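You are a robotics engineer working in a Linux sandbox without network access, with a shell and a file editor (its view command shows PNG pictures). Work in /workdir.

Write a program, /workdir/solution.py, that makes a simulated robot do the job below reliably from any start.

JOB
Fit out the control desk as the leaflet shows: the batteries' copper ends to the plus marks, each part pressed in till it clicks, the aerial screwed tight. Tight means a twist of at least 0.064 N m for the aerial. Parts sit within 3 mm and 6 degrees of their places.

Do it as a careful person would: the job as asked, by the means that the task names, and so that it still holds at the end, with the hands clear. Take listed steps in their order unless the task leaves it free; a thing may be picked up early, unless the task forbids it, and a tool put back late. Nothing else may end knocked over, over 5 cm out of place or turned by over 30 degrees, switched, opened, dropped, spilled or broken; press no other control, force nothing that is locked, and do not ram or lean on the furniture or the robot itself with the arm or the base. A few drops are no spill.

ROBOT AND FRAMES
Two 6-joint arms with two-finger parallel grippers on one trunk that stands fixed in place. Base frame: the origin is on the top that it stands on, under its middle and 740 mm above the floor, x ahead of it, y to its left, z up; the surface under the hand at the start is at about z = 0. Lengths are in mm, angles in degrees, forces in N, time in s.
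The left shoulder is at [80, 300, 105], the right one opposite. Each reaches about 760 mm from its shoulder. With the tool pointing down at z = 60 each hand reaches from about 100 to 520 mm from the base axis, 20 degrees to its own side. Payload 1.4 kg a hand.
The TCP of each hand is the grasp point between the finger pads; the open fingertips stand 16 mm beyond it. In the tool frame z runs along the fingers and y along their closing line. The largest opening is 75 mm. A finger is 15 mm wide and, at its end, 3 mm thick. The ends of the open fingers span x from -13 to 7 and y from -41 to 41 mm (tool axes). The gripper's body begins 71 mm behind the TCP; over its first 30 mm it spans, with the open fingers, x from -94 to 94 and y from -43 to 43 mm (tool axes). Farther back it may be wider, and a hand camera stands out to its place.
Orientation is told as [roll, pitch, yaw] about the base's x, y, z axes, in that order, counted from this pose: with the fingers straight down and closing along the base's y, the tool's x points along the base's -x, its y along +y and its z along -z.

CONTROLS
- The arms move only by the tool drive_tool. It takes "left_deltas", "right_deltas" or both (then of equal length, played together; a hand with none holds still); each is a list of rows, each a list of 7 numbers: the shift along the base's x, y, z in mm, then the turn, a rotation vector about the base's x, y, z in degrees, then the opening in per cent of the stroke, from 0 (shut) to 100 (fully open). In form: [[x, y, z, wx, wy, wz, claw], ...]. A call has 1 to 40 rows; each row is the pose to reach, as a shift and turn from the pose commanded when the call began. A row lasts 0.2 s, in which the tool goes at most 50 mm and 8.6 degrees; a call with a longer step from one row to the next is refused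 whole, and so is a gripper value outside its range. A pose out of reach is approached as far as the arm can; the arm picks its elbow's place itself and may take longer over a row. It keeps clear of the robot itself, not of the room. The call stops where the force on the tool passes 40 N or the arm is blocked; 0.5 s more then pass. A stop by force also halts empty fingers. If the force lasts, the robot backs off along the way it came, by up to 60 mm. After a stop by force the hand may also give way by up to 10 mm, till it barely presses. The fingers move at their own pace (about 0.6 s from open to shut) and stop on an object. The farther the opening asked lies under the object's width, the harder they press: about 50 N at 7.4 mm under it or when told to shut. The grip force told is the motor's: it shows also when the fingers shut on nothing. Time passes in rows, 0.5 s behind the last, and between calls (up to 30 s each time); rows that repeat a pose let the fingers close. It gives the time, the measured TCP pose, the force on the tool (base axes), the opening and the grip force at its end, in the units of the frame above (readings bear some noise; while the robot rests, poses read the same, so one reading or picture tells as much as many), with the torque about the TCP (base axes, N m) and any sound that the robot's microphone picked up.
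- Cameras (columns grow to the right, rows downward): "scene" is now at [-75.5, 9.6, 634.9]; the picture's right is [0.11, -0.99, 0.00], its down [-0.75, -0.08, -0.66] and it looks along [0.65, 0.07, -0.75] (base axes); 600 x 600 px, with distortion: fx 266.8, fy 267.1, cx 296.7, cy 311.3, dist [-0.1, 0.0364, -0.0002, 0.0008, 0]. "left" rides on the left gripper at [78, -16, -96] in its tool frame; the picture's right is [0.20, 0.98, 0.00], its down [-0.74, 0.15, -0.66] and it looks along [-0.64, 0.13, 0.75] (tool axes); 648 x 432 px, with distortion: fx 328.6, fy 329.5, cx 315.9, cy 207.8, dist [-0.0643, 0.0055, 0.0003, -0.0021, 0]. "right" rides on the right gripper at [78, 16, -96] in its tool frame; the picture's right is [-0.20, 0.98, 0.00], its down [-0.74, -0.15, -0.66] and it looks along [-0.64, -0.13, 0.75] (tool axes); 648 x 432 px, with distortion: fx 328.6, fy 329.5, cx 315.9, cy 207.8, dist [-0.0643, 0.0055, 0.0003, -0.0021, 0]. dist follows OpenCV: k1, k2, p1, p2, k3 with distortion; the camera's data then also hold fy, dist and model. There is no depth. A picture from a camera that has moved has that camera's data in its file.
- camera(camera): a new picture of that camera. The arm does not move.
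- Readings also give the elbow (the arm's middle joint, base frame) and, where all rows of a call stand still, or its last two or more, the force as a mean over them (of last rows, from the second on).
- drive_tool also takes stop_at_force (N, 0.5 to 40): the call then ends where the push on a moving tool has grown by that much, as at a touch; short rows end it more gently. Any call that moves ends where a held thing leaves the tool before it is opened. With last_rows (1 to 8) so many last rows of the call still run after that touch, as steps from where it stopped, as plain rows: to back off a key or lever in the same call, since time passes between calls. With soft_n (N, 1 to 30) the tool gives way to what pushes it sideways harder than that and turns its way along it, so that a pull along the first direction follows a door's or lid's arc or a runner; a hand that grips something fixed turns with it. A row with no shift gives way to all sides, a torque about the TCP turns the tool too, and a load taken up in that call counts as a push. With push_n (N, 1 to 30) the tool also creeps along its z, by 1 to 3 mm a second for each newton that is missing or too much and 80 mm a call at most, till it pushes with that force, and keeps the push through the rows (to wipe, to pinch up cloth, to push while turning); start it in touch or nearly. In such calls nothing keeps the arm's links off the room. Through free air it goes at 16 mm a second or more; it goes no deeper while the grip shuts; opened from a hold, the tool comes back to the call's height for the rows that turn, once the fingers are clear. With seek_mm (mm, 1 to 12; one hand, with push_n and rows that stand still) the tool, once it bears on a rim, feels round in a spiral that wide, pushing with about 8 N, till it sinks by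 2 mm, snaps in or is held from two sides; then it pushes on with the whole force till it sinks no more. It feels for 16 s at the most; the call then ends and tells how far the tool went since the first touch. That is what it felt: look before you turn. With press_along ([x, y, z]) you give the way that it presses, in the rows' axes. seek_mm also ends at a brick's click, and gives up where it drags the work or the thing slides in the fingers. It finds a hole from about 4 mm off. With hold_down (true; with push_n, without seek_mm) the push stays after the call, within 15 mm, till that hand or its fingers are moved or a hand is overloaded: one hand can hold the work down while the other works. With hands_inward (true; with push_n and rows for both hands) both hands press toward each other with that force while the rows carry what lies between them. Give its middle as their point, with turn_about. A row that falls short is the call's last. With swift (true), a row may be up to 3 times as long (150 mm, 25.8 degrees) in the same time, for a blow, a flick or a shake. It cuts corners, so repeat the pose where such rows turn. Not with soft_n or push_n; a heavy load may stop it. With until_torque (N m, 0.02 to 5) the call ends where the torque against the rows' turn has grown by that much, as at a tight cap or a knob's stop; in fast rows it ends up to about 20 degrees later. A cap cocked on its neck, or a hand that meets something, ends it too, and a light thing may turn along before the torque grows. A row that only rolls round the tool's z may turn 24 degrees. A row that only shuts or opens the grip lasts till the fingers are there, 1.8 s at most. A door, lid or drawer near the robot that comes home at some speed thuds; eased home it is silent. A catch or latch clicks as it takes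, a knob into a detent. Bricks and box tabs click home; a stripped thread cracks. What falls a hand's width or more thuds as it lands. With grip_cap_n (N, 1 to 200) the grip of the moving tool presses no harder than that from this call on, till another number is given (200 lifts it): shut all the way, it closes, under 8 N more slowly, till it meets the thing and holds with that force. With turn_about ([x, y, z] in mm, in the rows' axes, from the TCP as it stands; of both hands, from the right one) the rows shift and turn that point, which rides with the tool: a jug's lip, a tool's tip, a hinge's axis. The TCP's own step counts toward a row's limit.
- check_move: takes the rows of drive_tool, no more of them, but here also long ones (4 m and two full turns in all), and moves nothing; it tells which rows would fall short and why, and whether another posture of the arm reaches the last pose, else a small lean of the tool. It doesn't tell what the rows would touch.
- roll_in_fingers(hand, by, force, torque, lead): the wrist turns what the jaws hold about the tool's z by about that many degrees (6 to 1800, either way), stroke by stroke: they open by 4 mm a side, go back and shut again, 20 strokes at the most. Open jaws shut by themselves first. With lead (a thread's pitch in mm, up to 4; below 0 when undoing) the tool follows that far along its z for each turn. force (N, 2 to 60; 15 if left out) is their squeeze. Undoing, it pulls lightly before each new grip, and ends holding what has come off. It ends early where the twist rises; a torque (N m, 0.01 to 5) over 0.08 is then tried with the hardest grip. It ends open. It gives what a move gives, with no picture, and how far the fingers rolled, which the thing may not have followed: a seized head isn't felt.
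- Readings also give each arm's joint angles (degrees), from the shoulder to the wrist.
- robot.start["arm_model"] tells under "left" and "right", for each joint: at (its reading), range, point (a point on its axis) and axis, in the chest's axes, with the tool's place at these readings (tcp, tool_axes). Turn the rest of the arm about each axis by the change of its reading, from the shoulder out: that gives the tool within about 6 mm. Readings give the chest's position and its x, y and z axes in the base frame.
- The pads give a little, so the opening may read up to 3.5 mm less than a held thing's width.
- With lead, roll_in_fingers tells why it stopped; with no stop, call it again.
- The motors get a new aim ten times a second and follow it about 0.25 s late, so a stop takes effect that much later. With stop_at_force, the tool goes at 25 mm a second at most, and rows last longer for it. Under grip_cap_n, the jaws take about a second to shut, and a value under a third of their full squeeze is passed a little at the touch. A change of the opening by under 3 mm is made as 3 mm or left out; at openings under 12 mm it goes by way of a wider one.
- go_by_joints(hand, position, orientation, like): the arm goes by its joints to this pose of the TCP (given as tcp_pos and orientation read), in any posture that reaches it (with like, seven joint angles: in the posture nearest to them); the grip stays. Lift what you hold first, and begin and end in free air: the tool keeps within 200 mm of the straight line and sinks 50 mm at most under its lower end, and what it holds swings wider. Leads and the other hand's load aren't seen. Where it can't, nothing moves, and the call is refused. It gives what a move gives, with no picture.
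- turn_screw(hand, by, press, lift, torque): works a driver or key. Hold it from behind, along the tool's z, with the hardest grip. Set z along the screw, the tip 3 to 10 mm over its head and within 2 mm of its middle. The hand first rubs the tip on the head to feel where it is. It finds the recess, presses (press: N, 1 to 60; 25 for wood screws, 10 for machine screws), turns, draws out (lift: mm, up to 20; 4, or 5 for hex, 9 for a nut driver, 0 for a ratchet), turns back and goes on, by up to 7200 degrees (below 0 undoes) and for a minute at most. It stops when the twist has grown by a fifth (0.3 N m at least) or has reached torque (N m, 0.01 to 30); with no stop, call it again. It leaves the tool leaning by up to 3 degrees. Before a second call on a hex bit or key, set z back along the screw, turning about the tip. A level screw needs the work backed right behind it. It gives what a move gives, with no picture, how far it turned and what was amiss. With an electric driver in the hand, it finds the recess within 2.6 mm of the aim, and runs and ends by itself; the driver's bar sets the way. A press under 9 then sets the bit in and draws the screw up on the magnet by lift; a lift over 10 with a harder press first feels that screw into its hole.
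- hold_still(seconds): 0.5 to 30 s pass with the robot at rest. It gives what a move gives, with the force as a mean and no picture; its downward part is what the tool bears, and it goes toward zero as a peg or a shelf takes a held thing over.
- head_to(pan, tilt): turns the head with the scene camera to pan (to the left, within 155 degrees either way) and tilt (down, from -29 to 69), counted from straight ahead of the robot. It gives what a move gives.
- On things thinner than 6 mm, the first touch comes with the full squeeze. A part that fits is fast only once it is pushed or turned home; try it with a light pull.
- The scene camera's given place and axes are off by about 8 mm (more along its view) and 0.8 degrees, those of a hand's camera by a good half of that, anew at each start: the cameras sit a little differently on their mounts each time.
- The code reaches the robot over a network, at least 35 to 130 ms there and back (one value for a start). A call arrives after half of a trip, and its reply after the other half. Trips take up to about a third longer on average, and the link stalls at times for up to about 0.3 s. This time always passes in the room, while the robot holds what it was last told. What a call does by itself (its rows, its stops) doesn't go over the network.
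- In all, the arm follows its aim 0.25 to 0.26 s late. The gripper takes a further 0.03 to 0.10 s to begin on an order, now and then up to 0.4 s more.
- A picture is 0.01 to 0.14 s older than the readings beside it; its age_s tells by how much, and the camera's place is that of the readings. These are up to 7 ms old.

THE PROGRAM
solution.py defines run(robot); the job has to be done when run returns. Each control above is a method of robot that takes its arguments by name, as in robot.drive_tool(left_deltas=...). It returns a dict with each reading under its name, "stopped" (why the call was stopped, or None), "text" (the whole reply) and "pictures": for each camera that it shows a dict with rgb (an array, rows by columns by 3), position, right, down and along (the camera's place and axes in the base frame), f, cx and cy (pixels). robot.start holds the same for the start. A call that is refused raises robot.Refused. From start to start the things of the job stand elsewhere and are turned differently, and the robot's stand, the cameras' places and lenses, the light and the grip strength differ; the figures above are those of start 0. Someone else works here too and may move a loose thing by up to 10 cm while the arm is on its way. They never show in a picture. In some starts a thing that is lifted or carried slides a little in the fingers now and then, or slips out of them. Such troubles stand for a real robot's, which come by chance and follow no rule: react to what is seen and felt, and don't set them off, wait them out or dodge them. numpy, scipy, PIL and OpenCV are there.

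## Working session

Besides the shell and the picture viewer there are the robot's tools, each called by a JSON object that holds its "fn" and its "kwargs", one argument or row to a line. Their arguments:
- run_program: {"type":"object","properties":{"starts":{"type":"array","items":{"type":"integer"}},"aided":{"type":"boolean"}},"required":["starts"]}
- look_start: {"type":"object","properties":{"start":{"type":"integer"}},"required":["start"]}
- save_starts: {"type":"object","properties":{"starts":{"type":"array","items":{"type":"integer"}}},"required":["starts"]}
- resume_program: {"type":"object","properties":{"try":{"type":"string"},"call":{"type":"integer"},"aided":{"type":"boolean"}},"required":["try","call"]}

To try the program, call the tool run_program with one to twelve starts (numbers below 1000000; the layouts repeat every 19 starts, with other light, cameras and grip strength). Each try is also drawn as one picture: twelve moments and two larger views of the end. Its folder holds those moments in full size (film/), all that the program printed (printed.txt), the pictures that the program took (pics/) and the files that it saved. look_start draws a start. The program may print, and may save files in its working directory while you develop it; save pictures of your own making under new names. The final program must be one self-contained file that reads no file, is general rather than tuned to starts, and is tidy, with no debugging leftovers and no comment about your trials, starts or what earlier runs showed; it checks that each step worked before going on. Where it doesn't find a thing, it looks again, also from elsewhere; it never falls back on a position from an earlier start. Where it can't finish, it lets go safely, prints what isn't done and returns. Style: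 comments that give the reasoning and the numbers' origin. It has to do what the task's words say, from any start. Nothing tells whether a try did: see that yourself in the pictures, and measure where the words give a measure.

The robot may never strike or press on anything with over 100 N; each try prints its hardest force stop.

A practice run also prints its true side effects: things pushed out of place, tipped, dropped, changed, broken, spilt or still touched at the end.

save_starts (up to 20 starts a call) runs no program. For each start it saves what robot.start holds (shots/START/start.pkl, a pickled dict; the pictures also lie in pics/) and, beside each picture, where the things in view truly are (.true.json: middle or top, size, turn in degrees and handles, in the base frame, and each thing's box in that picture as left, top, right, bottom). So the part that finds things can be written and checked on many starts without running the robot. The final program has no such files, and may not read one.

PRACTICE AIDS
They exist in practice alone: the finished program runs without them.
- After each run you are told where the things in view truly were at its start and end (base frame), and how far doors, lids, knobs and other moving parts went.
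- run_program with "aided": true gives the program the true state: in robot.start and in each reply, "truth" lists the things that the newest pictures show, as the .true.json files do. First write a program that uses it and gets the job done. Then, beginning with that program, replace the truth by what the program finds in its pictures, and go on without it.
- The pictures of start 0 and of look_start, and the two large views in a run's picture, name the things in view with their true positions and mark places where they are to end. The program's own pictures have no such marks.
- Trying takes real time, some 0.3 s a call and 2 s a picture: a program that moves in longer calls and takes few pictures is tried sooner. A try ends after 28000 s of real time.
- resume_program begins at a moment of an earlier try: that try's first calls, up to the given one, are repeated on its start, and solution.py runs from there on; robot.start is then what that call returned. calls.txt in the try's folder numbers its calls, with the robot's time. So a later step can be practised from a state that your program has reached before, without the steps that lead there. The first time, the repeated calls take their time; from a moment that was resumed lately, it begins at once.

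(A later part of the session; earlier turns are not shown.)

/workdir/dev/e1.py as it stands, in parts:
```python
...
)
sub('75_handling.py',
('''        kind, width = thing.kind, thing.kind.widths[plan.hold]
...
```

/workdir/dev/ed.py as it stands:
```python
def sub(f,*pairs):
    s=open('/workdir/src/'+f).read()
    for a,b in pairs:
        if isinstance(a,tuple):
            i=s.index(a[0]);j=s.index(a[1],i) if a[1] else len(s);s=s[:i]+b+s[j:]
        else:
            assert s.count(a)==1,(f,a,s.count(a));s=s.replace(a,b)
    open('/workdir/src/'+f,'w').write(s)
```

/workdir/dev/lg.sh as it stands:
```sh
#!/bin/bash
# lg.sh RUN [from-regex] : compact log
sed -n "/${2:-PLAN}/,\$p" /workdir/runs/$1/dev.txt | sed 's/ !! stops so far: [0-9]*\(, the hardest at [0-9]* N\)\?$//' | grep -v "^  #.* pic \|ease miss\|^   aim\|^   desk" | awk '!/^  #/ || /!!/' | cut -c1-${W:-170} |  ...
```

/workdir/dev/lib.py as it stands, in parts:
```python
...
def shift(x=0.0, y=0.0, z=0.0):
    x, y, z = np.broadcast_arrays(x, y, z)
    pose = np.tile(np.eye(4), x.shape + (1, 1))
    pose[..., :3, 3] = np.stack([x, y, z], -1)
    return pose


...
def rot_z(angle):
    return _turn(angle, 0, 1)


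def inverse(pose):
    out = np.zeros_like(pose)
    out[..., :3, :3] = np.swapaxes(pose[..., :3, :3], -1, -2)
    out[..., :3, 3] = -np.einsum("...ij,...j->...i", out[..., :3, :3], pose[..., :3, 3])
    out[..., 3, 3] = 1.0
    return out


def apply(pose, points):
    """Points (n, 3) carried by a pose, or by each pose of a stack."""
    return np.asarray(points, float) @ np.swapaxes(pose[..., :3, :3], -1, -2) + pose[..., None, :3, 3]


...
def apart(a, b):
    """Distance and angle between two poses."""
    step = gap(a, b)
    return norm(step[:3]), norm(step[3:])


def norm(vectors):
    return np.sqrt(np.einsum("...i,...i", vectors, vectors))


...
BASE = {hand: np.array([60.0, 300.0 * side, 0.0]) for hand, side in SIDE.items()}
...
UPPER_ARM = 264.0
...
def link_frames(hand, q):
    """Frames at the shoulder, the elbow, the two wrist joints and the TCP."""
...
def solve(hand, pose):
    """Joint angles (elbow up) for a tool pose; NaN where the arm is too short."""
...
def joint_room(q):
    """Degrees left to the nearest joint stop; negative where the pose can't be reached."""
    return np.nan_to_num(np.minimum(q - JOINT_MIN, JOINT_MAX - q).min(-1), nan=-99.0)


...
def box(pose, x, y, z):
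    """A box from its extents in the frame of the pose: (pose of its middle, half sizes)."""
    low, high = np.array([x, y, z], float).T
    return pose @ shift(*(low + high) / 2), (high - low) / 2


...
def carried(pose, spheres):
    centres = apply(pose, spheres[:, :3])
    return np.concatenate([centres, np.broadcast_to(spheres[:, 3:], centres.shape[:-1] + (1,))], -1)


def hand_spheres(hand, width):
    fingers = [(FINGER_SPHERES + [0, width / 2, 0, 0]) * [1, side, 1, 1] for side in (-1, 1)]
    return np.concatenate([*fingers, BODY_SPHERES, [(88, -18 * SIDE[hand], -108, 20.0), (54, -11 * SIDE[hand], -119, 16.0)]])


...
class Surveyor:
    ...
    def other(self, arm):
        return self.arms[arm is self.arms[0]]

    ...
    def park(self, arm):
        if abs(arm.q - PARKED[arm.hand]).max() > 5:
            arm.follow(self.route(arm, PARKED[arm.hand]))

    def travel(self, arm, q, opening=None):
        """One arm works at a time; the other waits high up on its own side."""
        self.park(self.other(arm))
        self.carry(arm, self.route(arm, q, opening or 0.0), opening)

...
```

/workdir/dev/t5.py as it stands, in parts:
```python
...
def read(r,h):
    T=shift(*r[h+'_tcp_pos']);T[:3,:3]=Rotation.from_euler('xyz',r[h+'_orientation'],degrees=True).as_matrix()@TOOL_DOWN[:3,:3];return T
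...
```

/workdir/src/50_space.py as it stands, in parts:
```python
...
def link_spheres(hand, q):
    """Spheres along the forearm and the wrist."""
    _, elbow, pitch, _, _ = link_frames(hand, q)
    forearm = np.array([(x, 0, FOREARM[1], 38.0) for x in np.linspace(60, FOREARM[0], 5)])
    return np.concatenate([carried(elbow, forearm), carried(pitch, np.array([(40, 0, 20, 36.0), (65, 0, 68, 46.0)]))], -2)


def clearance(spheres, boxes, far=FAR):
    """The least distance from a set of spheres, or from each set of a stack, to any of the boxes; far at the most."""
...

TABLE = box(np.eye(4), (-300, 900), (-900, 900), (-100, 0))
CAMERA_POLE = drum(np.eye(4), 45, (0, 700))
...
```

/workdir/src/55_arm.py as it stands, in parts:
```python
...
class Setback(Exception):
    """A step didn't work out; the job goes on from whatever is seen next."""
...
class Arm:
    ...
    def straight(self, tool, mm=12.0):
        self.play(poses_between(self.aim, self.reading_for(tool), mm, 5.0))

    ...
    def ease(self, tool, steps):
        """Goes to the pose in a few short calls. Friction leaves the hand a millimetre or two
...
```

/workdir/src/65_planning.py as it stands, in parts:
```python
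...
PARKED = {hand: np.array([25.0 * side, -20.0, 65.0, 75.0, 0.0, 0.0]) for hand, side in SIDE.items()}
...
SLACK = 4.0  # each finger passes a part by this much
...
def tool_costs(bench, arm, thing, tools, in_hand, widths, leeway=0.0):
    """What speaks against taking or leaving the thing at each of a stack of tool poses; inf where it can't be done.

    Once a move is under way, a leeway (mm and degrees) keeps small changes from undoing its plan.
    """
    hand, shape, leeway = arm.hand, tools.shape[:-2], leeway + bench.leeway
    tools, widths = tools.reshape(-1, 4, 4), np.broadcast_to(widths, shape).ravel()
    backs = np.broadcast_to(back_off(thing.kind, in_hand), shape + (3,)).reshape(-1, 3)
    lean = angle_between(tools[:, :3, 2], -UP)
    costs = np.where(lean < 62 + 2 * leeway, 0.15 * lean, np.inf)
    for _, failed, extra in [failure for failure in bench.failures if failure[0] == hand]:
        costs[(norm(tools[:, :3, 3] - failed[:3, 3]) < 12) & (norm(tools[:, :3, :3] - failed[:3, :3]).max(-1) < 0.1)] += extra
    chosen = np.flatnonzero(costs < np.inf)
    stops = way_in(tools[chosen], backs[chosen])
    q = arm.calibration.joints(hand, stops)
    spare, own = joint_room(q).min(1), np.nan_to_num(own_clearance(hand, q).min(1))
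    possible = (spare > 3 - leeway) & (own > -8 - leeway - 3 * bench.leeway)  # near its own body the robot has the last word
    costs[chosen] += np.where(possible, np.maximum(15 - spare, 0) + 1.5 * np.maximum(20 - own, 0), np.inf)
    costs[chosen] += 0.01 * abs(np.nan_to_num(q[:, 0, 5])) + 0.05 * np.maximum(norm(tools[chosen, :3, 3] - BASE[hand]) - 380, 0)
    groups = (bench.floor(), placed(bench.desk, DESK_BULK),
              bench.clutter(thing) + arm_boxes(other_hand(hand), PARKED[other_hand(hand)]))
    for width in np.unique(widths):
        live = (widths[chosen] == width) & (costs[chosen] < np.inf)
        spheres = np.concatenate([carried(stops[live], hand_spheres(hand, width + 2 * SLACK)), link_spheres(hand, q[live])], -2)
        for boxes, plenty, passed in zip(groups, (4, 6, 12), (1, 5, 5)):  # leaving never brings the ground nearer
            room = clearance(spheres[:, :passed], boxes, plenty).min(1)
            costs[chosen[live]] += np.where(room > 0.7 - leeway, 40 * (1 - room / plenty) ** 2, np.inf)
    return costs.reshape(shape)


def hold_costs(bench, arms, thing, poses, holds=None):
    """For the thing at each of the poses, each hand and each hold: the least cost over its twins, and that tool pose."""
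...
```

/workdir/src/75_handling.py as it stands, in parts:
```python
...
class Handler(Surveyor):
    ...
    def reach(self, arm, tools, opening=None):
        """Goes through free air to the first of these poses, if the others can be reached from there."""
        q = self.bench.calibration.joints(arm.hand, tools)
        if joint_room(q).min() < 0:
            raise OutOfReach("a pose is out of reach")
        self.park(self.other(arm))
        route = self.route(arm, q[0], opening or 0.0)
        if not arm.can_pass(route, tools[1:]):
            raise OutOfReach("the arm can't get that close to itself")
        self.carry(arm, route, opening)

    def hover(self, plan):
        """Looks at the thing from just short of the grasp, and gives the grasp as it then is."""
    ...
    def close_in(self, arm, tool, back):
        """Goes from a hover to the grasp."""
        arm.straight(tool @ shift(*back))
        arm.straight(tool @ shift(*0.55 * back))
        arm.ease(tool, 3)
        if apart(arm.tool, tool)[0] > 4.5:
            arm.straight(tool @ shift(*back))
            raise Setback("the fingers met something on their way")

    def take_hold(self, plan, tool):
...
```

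View /workdir/v/a.png

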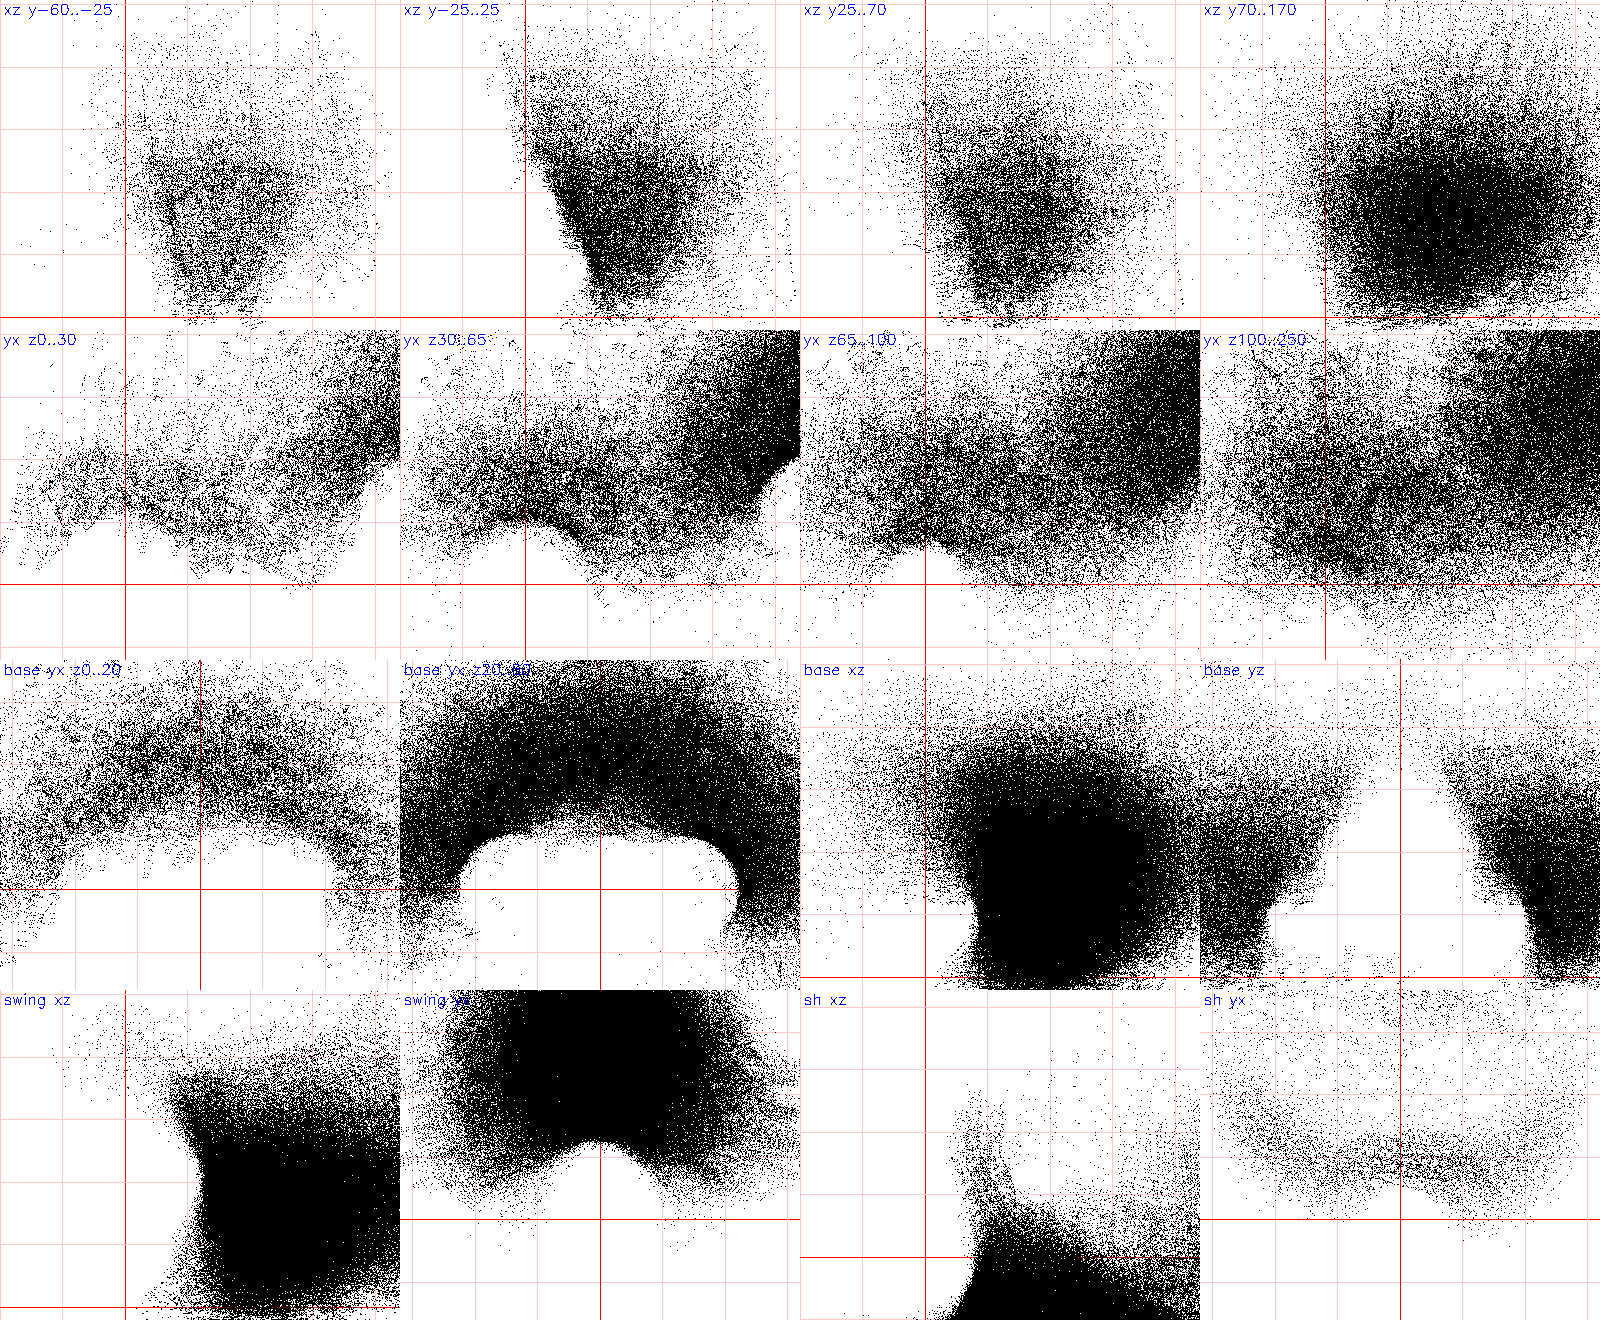

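```bash
cd /workdir/dev; cat > t62.py <<'EOF'
from data import *
from scipy.optimize import least_squares
T,W,O,Q,TF,WF=pickle.load(open('probe4.pkl','rb'))
ok=np.isfinite(Q).all(1);T,W,O,Q=T[ok],W[ok],O[ok],Q[ok]
sh=link_frames('left',Q)[0];sw=shift(*BASE['left'])@rot_z(Q[:,0])
S=np.array([carried(t,hand_spheres('left',w)) for t,w in zip(T,W)]);print(S.shape)
P=dict(W=S[...,:3],B=S[...,:3]-BASE['left'],sw=apply(inverse(sw),S[...,:3]),sh=apply(inverse(sh),S[...,:3]))
def rod(p,a,b):
    a,b=np.array(a,float),np.array(b,float);t=np.clip((p-a)@(b-a)/((b-a)@(b-a)+1e-9),0,1);return norm(p-a-t[...,None]*(b-a))
def rods(x): return [('B',(x[0],-x[1],x[2]),(x[0],x[1],x[2]),x[3]),('sw',(x[4],0,x[5]),(x[6],0,x[7]),x[8]),('sh',(x[9],0,x[10]),(x[11],0,264),x[12]),('W',(x[13],0,x[14]),(x[13],0,x[14]+1),x[15]),('W',(x[16],0,0),(x[17],0,635),x[18])]
def D(x): return np.array([rod(P[f],a,b)-r-S[...,3] for f,a,b,r in rods(x)])
x0=np.array([0,70,42,40, 0,80,20,105,40, 0,0,0,28, 0,35,50, 20,-170,25.])
res=least_squares(lambda x:np.r_[D(x).min((0,2)),.05*(x-x0)],x0,loss='cauchy',f_scale=3,diff_step=None,max_nfev=40)
x=res.x;print(*rods(x.round(1)),sep='\n');d=D(x);r=d.min((0,2));print(np.percentile(r,[0,1,5,25,50,75,95,99,100]));j=d.min(2).argmin(0);i=d.min(0).argmin(1)
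for k in range(5): print(k,(j==k).sum(),np.percentile(r[j==k],[0,5,25,50,75,95,100]) if (j==k).any() else '')
H=hand_spheres('left',0)
for k in range(len(H)):
    if (i==k).sum()>8: print(H[k],(i==k).sum(),np.percentile(r[i==k],[5,50,95]))
EOF
python3 t62.py
```

```text
(2804, 86, 4)
('B', (np.float64(3.8), np.float64(-74.7), np.float64(39.1)), (np.float64(3.8), np.float64(74.7), np.float64(39.1)), np.float64(38.4))
('sw', (np.float64(0.0), 0, np.float64(80.0)), (np.float64(32.5), 0, np.float64(95.7)), np.float64(35.1))
('sh', (np.float64(0.6), 0, np.float64(-4.7)), (np.float64(-45.8), 0, 264), np.float64(43.0))
('W', (np.float64(-1.0), 0, np.float64(31.5)), (np.float64(-1.0), 0, np.float64(32.5)), np.float64(54.9))
('W', (np.float64(33.6), 0, 0), (np.float64(-234.9), 0, 635), np.float64(24.8))
[-25.4 -13.4  -6.6  -2.2   0.    1.9   5.4   8.7  38.5]
0 821 [-25.4  -8.9  -2.2  -0.1   1.6   4.2  34.3]
1 443 [-11.8  -6.3  -2.2  -0.1   2.3   5.2   8.6]
2 1151 [-22.2  -5.3  -2.2   0.1   2.    5.3  10.3]
3 213 [-16.3  -8.7  -1.5  -0.    1.6   7.5  38.5]
4 176 [-19.4  -6.3  -2.5   0.3   3.1   9.5  38.1]
[ 6.4 -0.  16.   0. ] 14 [-11.    0.7   6.1]
[ 6.4 -2.7 16.   0. ] 83 [-9.3  0.2  5.9]
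[-4.2 -2.7 16.   0. ] 28 [-7.4  0.9  7. ]
[ 6.4 -4.3  7.   0. ] 32 [-2.5  0.7  3.1]
[-12.   -4.3   7.    0. ] 22 [-1.2  2.3  7.1]
[ 6.4 -5.9 -2.   0. ] 24 [-0.6  1.6 13.5]
[-19.5  -5.9  -2.    0. ] 13 [-2.3  1.3  4.5]
[ -0.1  -6.5 -24.    8.5] 82 [-1.5  0.7  4.6]
[-17.3  -6.5 -24.    8.5] 19 [-1.2  0.2  4.4]
[-34.5  -6.5 -24.    8.5] 34 [-3.5 -0.2  3.5]
[ -2.6  -9.  -38.   11. ] 30 [-0.8  1.5  5.1]
[-26.8  -9.  -38.   11. ] 13 [-2.7  0.4  0.8]
[-51.  -9. -38.  11.] 20 [-7.7 -1.2  0.8]
[ -6.6 -13.  -54.   15. ] 95 [-2.   2.7  8.3]
[-36.8 -13.  -54.   15. ] 40 [-2.8 -0.5  5.4]
[-67. -13. -54.  15.] 54 [-7.  -0.1  5.5]
[-88.  -6. -57.   8.] 12 [-1.5  2.7  6.6]
[-88. -21. -57.   8.] 50 [-10.9   0.1   4.1]
[ 6.4  0.  16.   0. ] 15 [0.3 1.4 7.2]
[ 6.4  2.7 16.   0. ] 84 [-6.8  0.5  4.3]
[-4.2  2.7 16.   0. ] 12 [-13.9   1.2   3.8]
[6.4 4.3 7.  0. ] 33 [-4.7  1.4  3.8]
[-12.    4.3   7.    0. ] 9 [-0.2  1.6  3.6]
[ 6.4  0.  -2.   0. ] 9 [0.2 2.1 6.6]
[ 6.4  5.9 -2.   0. ] 25 [-4.2  1.   3.7]
[  6.4   7.6 -12.    0. ] 13 [-1.9  2.2  4.8]
[ -0.1   6.5 -24.    8.5] 81 [-2.4  1.2  4.9]
[-17.3   6.5 -24.    8.5] 12 [-3.1 -0.7  2.3]
[-34.5   6.5 -24.    8.5] 17 [-2.6 -0.9  1.7]
[ -2.6   9.  -38.   11. ] 38 [-1.5  2.1  5.5]
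[-51.   9. -38.  11.] 12 [-2.3  0.2  2.2]
[ -6.6  13.  -54.   15. ] 120 [-2.6  2.5  6.5]
[-36.8  13.  -54.   15. ] 46 [-4.1 -0.4  4.3]
[-67.  13. -54.  15.] 25 [-4.3 -0.8  4.1]
[-88.   6. -57.   8.] 10 [-5.5  1.2  5.4]
[-88.  21. -57.   8.] 26 [-5.8  0.3  7.5]
[-79. -30. -75.  17.] 64 [-2.2  0.5  2.9]
[-79.  30. -75.  17.] 46 [-8.1 -2.9  3.5]
[-44. -30. -75.  17.] 49 [-7.3 -2.8  4.8]
[-44.  30. -75.  17.] 53 [-7.7 -3.1  2.7]
[ -9. -30. -75.  17.] 139 [-7.4 -2.2  7. ]
[ -9.  30. -75.  17.] 184 [-3.2  0.4  3.8]
[ -44.    0. -145.   33.] 9 [-5.6 -2.  -0.2]
[  20.    0. -128.   20.] 21 [-21.6 -11.1  -0.3]
[  88.  -18. -108.   20.] 889 [-6.8 -1.3  5.2]
[  54.  -11. -119.   16.] 21 [-7.4 -2.7  6.4]
```

```bash
cd /workdir/dev; cat > t63.py <<'EOF'
exec(open('t62.py').read().split('def rods')[0])
def rods(x): return [('B',(0,-x[0],x[1]),(0,x[0],x[1]),x[2]),('sh',(0,0,x[3]),(0,0,x[4]),x[5]),('sh',(0,0,0),(0,0,264),x[6]),('W',(0,0,x[7]),(0,0,x[7]+1),x[8]),('W',(x[9],0,0),(x[10],0,635),x[11])]
def D(x): return np.array([rod(P[f],a,b)-r-S[...,3] for f,a,b,r in rods(x)])
x0=np.array([74,40,41, -20,0,43, 25, 32,55, 20,-170,25.])
res=least_squares(lambda x:np.r_[D(x).min((0,2)),.05*(x-x0)],x0,loss='cauchy',f_scale=3,diff_step=None,max_nfev=40)
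x=res.x;print(x);d=D(x);r=d.min((0,2));print(np.percentile(r,[0,1,5,25,50,75,95,99,100]));j=d.min(2).argmin(0);i=d.min(0).argmin(1)
for k in range(5): print(k,(j==k).sum(),np.percentile(r[j==k],[0,5,25,50,75,95,100]) if (j==k).any() else '')
for n in np.argsort(-r)[:12]: print(r[n].round(),j[n],T[n,:3,3],Q[n],W[n])
for n in np.argsort(r)[:12]: print(r[n].round(),j[n],hand_spheres('left',0)[i[n]],T[n,:3,3],Q[n],W[n])
EOF
python3 t63.py; cd ..; grep -n "own_clearance" src/*.py
```

```text
(2804, 86, 4)
[  71.    38.5   42.8  -10.1   30.1   41.6   28.8   31.9   53.9   34.  -234.5   24.5]
[-26.9 -14.2  -6.9  -2.3  -0.    2.    5.7   9.5  39.4]
0 856 [-26.9 -10.2  -2.4  -0.1   1.7   4.3  32.4]
1 1450 [-25.6  -5.9  -2.3   0.    2.3   5.7  10.5]
2 110 [-4.2 -3.6 -1.3  0.1  1.8  7.7 12.5]
3 213 [-16.2  -8.8  -1.6   0.    1.7   7.4  39.4]
4 175 [-19.4  -6.3  -2.5   0.3   3.1   9.5  38.1]
39.0 3 [124.5  79.1  52.8] [-99.5 -11.6 138.   48.1  49.9 -72.9] 22.1
38.0 4 [ 34.9  80.1 129.3] [-109.1  -15.9  117.7   69.3   29.6  -61.9] 0.0
32.0 0 [196.4 168.8  13.3] [-85.8  18.  136.7  57.6  35.1  58.8] 40.1
32.0 0 [ 34.  138.6  43. ] [-109.5  -10.8  133.9   61.6   -1.5   49.7] 30.2
29.0 4 [71.6 73.3 48.3] [-100.4  -12.1  133.9   49.1   30.9  -61.1] 13.7
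25.0 4 [ 60.4  52.1 131.3] [-105.2  -12.4  116.1   69.3   37.   -83.5] 52.5
25.0 4 [ 57.1 138.8  44.9] [-97.6  -2.3 127.9  70.   -7.3  65.4] 22.1
25.0 3 [68.7 74.4 32.9] [-100.4  -13.4  138.6   43.3   29.8  -61.2] 0.0
23.0 0 [120.2 186.9  41.7] [-89.8  13.9 128.2  75.5  11.   40.2] 0.0
22.0 4 [ 45.7  48.5 110.6] [-105.6  -16.7  124.1   53.9   30.3  -52.5] 21.6
22.0 3 [ 18.7 126.5  29.2] [-96.3   3.9 125.9  70.1   7.4 -84. ] 14.3
21.0 0 [ 71.2 152.4  40.8] [-96.9  -1.6 130.   68.7  21.6 -52.3] 21.8
-27.0 0 [  88.  -18. -108.   20.] [91.7 77.3 66.9] [-76.8 -49.1 157.7  22.3  -9.4   9.4] 40.0
-27.0 0 [  88.  -18. -108.   20.] [189.1 396.5  52.3] [ 59.9 -54.3 156.2  49.8 -34.6  59.4] 39.5
-26.0 1 [  20.    0. -128.   20.] [ 46.8 449.7  40.3] [ 55.5 -68.  164.3  51.7  46.1 -52.2] 0.0
-24.0 1 [  20.    0. -128.   20.] [ 95.9 455.7  47.3] [ 49.3 -71.6 164.   45.6  35.4 -37.7] 0.0
-22.0 0 [  88.  -18. -108.   20.] [63.2 90.8 14.8] [-82.4 -23.2 149.7  29.4 -12.8  16.5] 40.0
-22.0 0 [  88.  -18. -108.   20.] [ 56.3 517.1  60.8] [100.  -44.  154.5  27.2 -14.3   9.3] 58.0
-22.0 0 [  88.  -18. -108.   20.] [180.8 435.3  69.9] [ 80.3 -42.6 151.5  49.  -47.4  60.8] 0.0
-20.0 1 [  20.    0. -128.   20.] [155.  425.7  64.2] [ 14.4 -67.6 160.4  51.2  46.2 -46. ] 52.1
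-20.0 0 [-88. -21. -57.   8.] [183.8 211.5  53.5] [-81.9 -32.5 152.   63.2  25.1  82.2] 52.1
-20.0 0 [-4.2  2.7 16.   0. ] [ 99.1 392.4  69.7] [ 90.4  -2.8 131.6  79.   -5.7 -31.9] 75.0
-19.0 4 [ 6.4 -0.   7.   0. ] [44.9 12.   3.3] [-66.6  12.4 134.1  31.4 -33.9 -76. ] 22.1
-19.0 0 [  88.  -18. -108.   20.] [185.7 219.7  90.1] [-77.6 -64.4 153.3  62.5  51.  -59.1] 75.0
src/50_space.py:63:def own_clearance(hand, q):
src/55_arm.py:121:        if own_clearance(self.hand, solve(self.hand, np.array(aims))).min() > 45:
src/65_planning.py:22:    return np.minimum(clearance(np.concatenate([own, link_spheres(arm.hand, q)], -2), boxes), own_clearance(arm.hand, q) + 5)
src/65_planning.py:97:    spare, own = joint_room(q).min(1), np.nan_to_num(own_clearance(hand, q).min(1))
```

```bash
cd /workdir/dev; cat > /tmp/e.py <<'EOF'
from ed import sub
sub('50_space.py',(('def own_clearance(hand, q):','TABLE = box('),'''def rod_clearance(spheres, start, end, radius):
    way, offsets = np.subtract(end, start), spheres[..., :3] - start
    return (norm(offsets - np.clip(offsets @ way / (way @ way), 0, 1)[..., None] * way) - spheres[..., 3]).min(-1) - radius


def own_clearance(hand, q, spheres):
    """How far the hand, as these spheres, is from where the robot would refuse to bring it nearer to itself.

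    The rods (foot, pole, shoulder and upper arm) are fitted to the answers of check_move, mostly to within 6 mm.
    """
    shoulder, *_, tool = link_frames(hand, q)
    in_room, by_arm = carried(tool, spheres), carried(inverse(shoulder) @ tool, spheres)
    return np.min([rod_clearance(in_room, *BASE[hand] + [(0, -71, 38.5), (0, 71, 38.5)], 43),
                   rod_clearance(in_room, (0, 0, 31), (0, 0, 33), 54), rod_clearance(in_room, (34, 0, 0), (-235, 0, 635), 25),
                   rod_clearance(by_arm, (0, 0, -10), (0, 0, 30), 42), rod_clearance(by_arm, (0, 0, 0), (0, 0, UPPER_ARM), 29)], 0)


'''))
sub('55_arm.py',('solve(self.hand, np.array(aims))).min() > 45','solve(self.hand, np.array(aims)), self.spheres()).min() > 45'))
sub('65_planning.py',('''    return np.minimum(clearance(np.concatenate([own, link_spheres(arm.hand, q)], -2), boxes), own_clearance(arm.hand, q) + 5)
''','''    return np.minimum(clearance(np.concatenate([own, link_spheres(arm.hand, q)], -2), boxes), own_clearance(arm.hand, q, spheres) + 5)
'''),
(('    spare, own = joint_room(q)','    costs[chosen] += 0.01'),'''    spare = joint_room(q).min(1)
    costs[chosen] += np.where(spare > 3 - leeway, np.maximum(15 - spare, 0), np.inf)
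'''),
('''        live = (widths[chosen] == width) & (costs[chosen] < np.inf)
        spheres = np.concatenate([carried(stops[live], hand_spheres(hand, width + 2 * SLACK)), link_spheres(hand, q[live])], -2)
''','''        live, own = (widths[chosen] == width) & (costs[chosen] < np.inf), hand_spheres(hand, width + 2 * SLACK)
        spheres = np.concatenate([carried(stops[live], own), link_spheres(hand, q[live])], -2)
'''),
('''40 * (1 - room / plenty) ** 2, np.inf)
''','''40 * (1 - room / plenty) ** 2, np.inf)
        live &= costs[chosen] < np.inf
        room = own_clearance(hand, q[live][:, [0, 3, 4]], own).min(1)  # near its own body the robot has the last word
        costs[chosen[live]] += np.where(room > -2 - leeway - bench.leeway, 2 * np.maximum(16 - room, 0), np.inf)
'''))
sub('75_handling.py',('''        self.park(self.other(arm))
        route = self.route(arm, q[0], opening or 0.0)
''','''        self.park(self.other(arm))
        if opening is not None and abs(opening - arm.width) > 5:
            # The robot judges a move by the fingers' present opening, so near its body that is set beforehand.
            if own_clearance(arm.hand, q, arm.spheres(opening)).min() < 15:
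                self.travel(arm, PARKED[arm.hand], opening)
        route = self.route(arm, q[0], opening or 0.0)
'''),
('''        arm.ease(tool, 3)
        if apart(arm.tool, tool)[0] > 4.5:
            arm.straight(tool @ shift(*back))
            raise Setback("the fingers met something on their way")
''','''        with suppress(OutOfReach):  # falling short by a millimetre or two does no harm
            arm.ease(tool, 3)
        if apart(arm.tool, tool)[0] > 4.5:
            arm.straight(tool @ shift(*back))
            raise Setback("the fingers don't get to their place")
'''))
EOF
PYTHONPATH=.:$PYTHONPATH python3 /tmp/e.py; python3 build.py; cat > t64.py <<'EOF'
from data import *
T,W,O,Q,TF,WF=pickle.load(open('probe4.pkl','rb'))
r=np.array([own_clearance('left',q,hand_spheres('left',w)) for q,w in zip(Q,W)]);print(np.nanpercentile(r,[0,1,5,25,50,75,95,99,100]))
M=Q*[-1,1,1,1,-1,-1]
r=np.array([own_clearance('right',q,hand_spheres('right',w)) for q,w in zip(M,W)]);print(np.nanpercentile(r,[0,1,5,25,50,75,95,99,100]))
print(own_clearance('left',np.zeros((0,3,6)),hand_spheres('left',3)).shape)
EOF
python3 t64.py; cat mock.py | head -60; cat t42.py | head -50
```

```text
[-27.1 -14.5  -7.2  -2.6  -0.3   1.7   5.4   9.2  39.4]
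[-27.1 -14.5  -7.2  -2.6  -0.3   1.7   5.4   9.2  39.4]
(0, 3)
import sys,pickle,runpy,os
sys.path.insert(0,'/workdir/dev')
import numpy as np
from lib import *
from layouts import layout
class M:
    class Refused(Exception): pass
    def __init__(s,n):
        s.start=pickle.load(open(f'/workdir/shots/{n}/start.pkl','rb'));s.start['truth']=layout(n);s.now=dict(s.start,text='');s.now.pop('pictures')
    def drive_tool(s,**k):
        for h in SIDE:
            if h+'_deltas' in k:
                rows=np.array(k[h+'_deltas']);assert len(rows)<=40
                T=shift(*s.now[h+'_tcp_pos']);T[:3,:3]=Rotation.from_euler('xyz',s.now[h+'_orientation'],degrees=True).as_matrix()@TOOL_DOWN[:3,:3]
                P=T
                for r in rows:
                    N=nudged(T,r[:6]);a,b=apart(P,N);assert a<50 and b<8.6,(a,b);P=N
                    assert joint_room(solve(h,N))>-0.5,solve(h,N)
                s.now[h+'_tcp_pos']=list(P[:3,3]);s.now[h+'_orientation']=list(Rotation.from_matrix(P[:3,:3]@TOOL_DOWN[:3,:3]).as_euler('xyz',degrees=True));s.now[h+'_gripper_width']=rows[-1,6]*.75
                s.now['time']+=0.5+0.2*len(rows)
        return dict(s.now)
    def camera(s,camera): return dict(pictures={camera:dict(s.start['pictures'][camera])},text='',stopped=None)
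    def __getattr__(s,n): return lambda **k: dict(s.now)
os.chdir('/tmp'); G=runpy.run_path('/workdir/solution.py');G['Calibration'].learn=lambda *a:0
G['run'](M(int(sys.argv[1])))
# presses without a click: touch seen, chance, sink under press
import glob,re,sys
for f in sorted(glob.glob('/workdir/runs/01[5-9]*/dev.txt')+glob.glob('/workdir/runs/02*/dev.txt')):
    if len(sys.argv)>1 and sys.argv[1] not in f: continue
    L=open(f).read().split('\n');kind=None
    for i,l in enumerate(L):
        if l.startswith('PLAN'): kind=l[5:l.index('[')].strip();hold=l[l.index(']')+1:].split()[1]
        if l.startswith('   chance'):
            touch=L[i-1].strip();j=i+1;zs=[];fs=[];snap=False;extra=''
            while j<len(L) and L[j].startswith('  #'):
                m=re.search(r' t [\d.]+ \[(.*?)\] \[(.*?)\] \[(.*?)\]',L[j])
                if m: zs.append(float(m[1].split()[2]));fs.append(float(m[3].split()[2]))
                if 'heard' in L[j]: snap=True
                if 'stopped' in L[j].lower() or 'short' in L[j]: extra=L[j].split('!!')[1][:60]
                j+=1
            if not snap and len(zs)>4 and kind!='aerial':
                print(f.split('/')[3][1:].replace('start',''),kind[:9],hold,re.sub(' +',' ',touch[6:touch.index('of')]),'c',l.split()[1],'maxF',max(fs),'dz',round(min(zs)-zs[0],1),extra)
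```

```bash
cd /workdir; W=200 dev/lg.sh 021_start81 "PLAN arming" | sed '/PLAN joystick/,$d' | head -120
```

```text
PLAN arming plug [ 165.8 -343.5   17.9] right 21 144.91 True
  #323 check r 17r [ -85.4 -325.9  -52.     0.4    0.6 -112.2   45.3] t None !! every row is in reach
   hover arming plug [ 163.9 -343.3   17.9] moved [1.8 1.2] cost 3.85 score 0.79 rise -2.12
   load [ 0.1 -0.1 -0.3 -0.2  0.   0.5] support 0.75 w 34.5 moved
  #334 check r 19r [ 57.3 440.9 -32.8  -1.   -0.  117.2   0. ] t None !! every row is in reach
   load [ 0.1 -0.  -0.  -0.1  0.4  0.1] support 0.75 w 34.5 
   down [-1.   0.4  0.5  0.1  0.  -0.2] as planned
    found arming plug [224.2  86.4  18.1] up [ 0.  1. -0.] 0.87 ['arming plug']
PLAN arming plug [224.2  86.4  17.9] left 8 57.99 False
  #348 check l 16r [ -75.5 -314.2 -343.5   -0.9   23.6  -53.7   29.7] t None !! every row is in reach
   hover arming plug [222.8  86.7  17.9] moved [1.6 1.1] cost 30.58 score 0.87 rise 0.94
   load [1.7 0.2 1.9 0.1 7.7 0.1] support 0.38 w 16.5 moved
   load [-0.1 -0.  -0.1 -0.  -0.  -0. ] support 0.35 w 16.5 moved
   load [ 0.  -0.   0.1 -0.   0.1 -0. ] support 0.35 w 16.5 moved
   load [ 0.3 -0.   0.4 -0.   0.7 -0. ] support 0.33 w 16.5 moved
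   touch [-0.8 -1.5 11.5 -0.9  0.3 -0.1] of 13 z 83.06
   chance 0.1
   load [-0.1  0.  -0.1  0.  -0.2  0. ] support 0.36 w 16.5 moved
   load [ 6.5 -0.1  8.4 -0.1 14.3 -0.1] support 0.56 w 16.5 
   touch [ -5.3  -8.2  12.7 -11.9   7.7  -0.1] of 13 z 85.45
   chance 0.0
   load [0. 0. 0. 0. 0. 0.] support 0.51 w 16.5 
   load [ 1.1 -0.   0.7 -0.   2.2 -0. ] support 0.57 w 16.5 moved
   touch [-0.3 -0.9 11.1 -1.8  0.6  0.1] of 13 z 86.61
   chance 0.02
   load [-1.8 -0.   0.1 -0.  -2.7 -0. ] support 0.55 w 16.5 moved
   pressed [ 0.4 -1.   9.8  0.  -0.7 -0. ]
   seated [ 0.4  0.1 -3.7 -0.3  1.8 -0. ] 0.43 0.53
PRESS arming plug right 2 2.32
   seated [-0.4  0.4 -0.4 -0.6 -0.6 -0. ] 0.22 0.34
  #420 drive r 4r [-11.7 -12.   -8.3  -2.7   2.6   0.    0. ] t 553.3 [306.1 -44.7  82.7] [  1.1 -21.5  39.1] [ 0.2 -0.3  2.6] 0.0 !! stops so far: 1, the hardest at 40 N stopped in row 4 (right hand)
   seated [ 0.2 -0.4  5.5  0.9  0.3  0. ] 0.35 0.3
SETBACK the arming plug doesn't click
PRESS arming plug right 2 2.33
   seated [-0.  -0.1  6.5  0.4  0.1  0. ] 0.21 0.27
SETBACK the arming plug isn't in its seat
    found arming plug [298.5 -59.1  55.2] up [ 0.  1. -0.] 0.6 []
    found arming plug [299.3 -56.2  54.4] up [ 0.  1. -0.] 0.74 ['arming plug']
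PLAN arming plug [299.3 -56.2  55.8] right 8 79.75 False
    doubt arming plug [299.3 -56.2  55.8] 0.41 0.52
    found arming plug [298.4 -55.2  55.1] up [ 0.  1. -0.] 0.42 ['arming plug']
   hover arming plug [298.4 -55.2  55.9] moved [0.2 3.9] cost 45.31 score 0.42 rise -0.76
   load [ 0.6 -0.4  0.7 -0.4  0.4 -0.6] support 0.45 w 16.5 moved
   load [-0.  -0.  -0.2 -0.  -0.2 -0. ] support 0.31 w 16.5 moved
   load [ 0.3 -0.  -0.2 -0.   0.1 -0. ] support 0.25 w 16.5 moved
   load [ 7.6  0.2  9.6  0.2 23.3  0.2] support 0.58 w 16.5 
   touch [-5.3 11.4 14.1 20.6 10.7 -0.6] of 13 z 83.94
   chance 0.0
   load [0.6 0.  0.5 0.  1.3 0. ] support 0.57 w 16.5 moved
   load [0.3 0.  0.1 0.1 0.5 0. ] support 0.57 w 16.5 
   touch [-1.3  0.3 11.   0.3  0.   0.1] of 13 z 86.2
   chance 0.89
  #474 drive r 4r [ -5.4 -18.6 -22.3  -5.2  -0.3   1.2   0. ] t 625.2 [292.5 -35.5  76.4] [  2.4  31.9 -62. ] [-0.8 -0.6  0.5] 16.7 !! stops so far: 2, the hardest at 40 N stopped in row 3 (right hand
   load [ 9.2  0.   4.2  0.  14.1  0. ] support 0.42 w 16.7 moved
   pressed [-7.2  4.6 -9.3  9.7  6.4  0.6]
SETBACK the arming plug sticks in its socket
   load [0. 0. 0. 0. 0. 0.] support 0.17 w 16.7 
   down [ -1.   -2.7 -14.6  -0.4  -0.4   0. ] as planned
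    doubt arming plug [ 282.8 -305.4   27. ] 0.0 0.05
    found arming plug [ 308.3 -323.6   18.2] up [-0.  1.  0.] 0.83 []
PLAN arming plug [ 308.3 -323.6   17.7] right 8 151.34 False
  #498 check r 7r [  5.6 -22.2 -25.5   1.9 -34.2   6.1  34.9] t None !! right hand would fall short: row 5 (row 5: the arm would meet the robot's body; short by 7.0 mm and 6.0 degrees; another posture
SETBACK the arm can't get that close to itself
PLAN arming plug [ 308.3 -323.6   17.7] right 11 144.62 True
   hover arming plug [ 308.5 -322.9   17.7] moved [0.8 0.7] cost 0.29 score 0.83 rise 0.26
   load [ 0.4  0.4 -0.7  0.   2.3  0.5] support 0.73 w 16.6 moved
   load [0. 0. 0. 0. 0. 0.] support 0.72 w 16.6 
   down [-0.2 -1.   3.   0.1 -0.1  0.3] as planned
    found arming plug [224.3  87.2  20.9] up [0. 1. 0.] 0.86 ['arming plug']
PLAN arming plug [224.3  87.2  17.7] left 8 80.5 False
  #523 check l 16r [ -75.7 -314.4 -343.5   -1.4   24.4  -51.5   34.7] t None !! every row is in reach
   hover arming plug [223.8  86.9  17.7] moved [0.7 0.6] cost 29.8 score 0.86 rise 1.0
   load [ 3.  -0.1  2.6 -0.4  8.  -0.4] support 0.38 w 16.6 moved
   load [0. 0. 0. 0. 0. 0.] support 0.39 w 16.6 
   load [0. 0. 0. 0. 0. 0.] support 0.4 w 16.6 
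   touch [ 0.9 -0.3 15.1 -0.   0.1  0.1] of 13 z 85.6
   chance 0.04
   load [0. 0. 0. 0. 0. 0.] support 0.39 w 16.6 
   load [ 0.2  0.  -0.2  0.  -0.1  0. ] support 0.37 w 16.6 moved
   touch [-0.1  0.2 15.3 -0.  -0.5 -0. ] of 13 z 85.8
   chance 0.0
   load [-0.6  0.  -3.6 -0.  -4.4 -0. ] support 0.53 w 16.6 
   load [ 0.2 -0.1  0.3 -0.1  0.6 -0.1] support 0.48 w 16.6 
   touch [ 0.3 -0.5 14.1 -0.6 -0.8 -0.7] of 13 z 82.15
   chance 0.0
  #572 drive l 4r [ -2.7  18.3 -36.5   7.8  -1.7  -0.6   0. ] t 756.5 [305.  -49.2  73.3] [-3.4 48.5 53.9] [ 3.9 -3.5 15.7] 16.6 !! heard: snap stops so far: 2, the hardest at 40 N
   seated [-0.1  0.4  0.2  0.2 -0.2  0. ] 0.6 0.53
```

```bash
cd /workdir; ls; ls src dev | head -150; wc -l src/*
```

```text
dev
pics
runs
shots
solution.py
src
start0
v
dev:
C0.pkl
C1.pkl
ba0.py
ba1.py
base0.py
build.py
campose.pkl
caps.pkl
caps1.pkl
caps2.pkl
chk.py
cl.sh
data.py
devtools.py
e1.py
e2.py
e3.py
e4.py
ed.py
exp1.py
exp10.py
exp11.py
exp2.py
exp3.py
exp4.py
exp5.py
exp6.py
exp7.py
exp8.py
exp9.py
fg.py
fg2.py
final_candidate_021.py
flag.py
handmodel.py
kc.pkl
kc.py
kc2.py
kin0.py
layouts.py
lg.sh
lib.py
lib018.py
mock.py
mont.py
own.pkl
plan_view.py
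probe.pkl
probe2.pkl
probe3.pkl
probe4.pkl
pv.py
seg.sh
seqs.py
shape_aerial.pkl
shape_arming.pkl
shape_battery.pkl
shape_cover.pkl
shape_joystick.pkl
shape_radio.pkl
shape_trim.pkl
shapefit.py
sol020.py
src_v1
t1.py
t10.py
t11.py
t12.py
t13.py
t14.py
t15.py
t16.py
t17.py
t18.py
t19.py
t2.py
t20.py
t21.py
t22.py
t23.py
t24.py
t25.py
t26.py
t27.py
t28.py
t29.py
t3.py
t30.py
t31.py
t32.py
t33.py
t34.py
t35.py
t36.py
t37.py
t38.py
t39.py
t4.py
t40.py
t41.py
t42.py
t43.py
t44.py
t45.py
t46.py
t47.py
t48.py
t49.py
t5.py
t50.py
t51.py
t52.py
t53.py
t54.py
t55.py
t56.py
t57.py
t58.py
t59.py
t6.py
t60.py
t61.py
t62.py
t63.py
t64.py
t7.py
t8.py
t9.py

src:
10_geometry.py
20_shapes.py
25_colours.py
30_vision.py
40_hand.py
45_desk.py
46_room.py
47_parts.py
48_finding.py
50_space.py
55_arm.py
60_bench.py
65_planning.py
70_surveying.py
75_handling.py
78_fitting.py
79_screwing.py
80_job.py
   176 src/10_geometry.py
   155 src/20_shapes.py
    33 src/25_colours.py
   211 src/30_vision.py
    71 src/40_hand.py
   159 src/45_desk.py
    45 src/46_room.py
   146 src/47_parts.py
   296 src/48_finding.py
    83 src/50_space.py
   200 src/55_arm.py
   174 src/60_bench.py
   209 src/65_planning.py
   156 src/70_surveying.py
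   170 src/75_handling.py
   216 src/78_fitting.py
    88 src/79_screwing.py
    98 src/80_job.py
  2686 total
```

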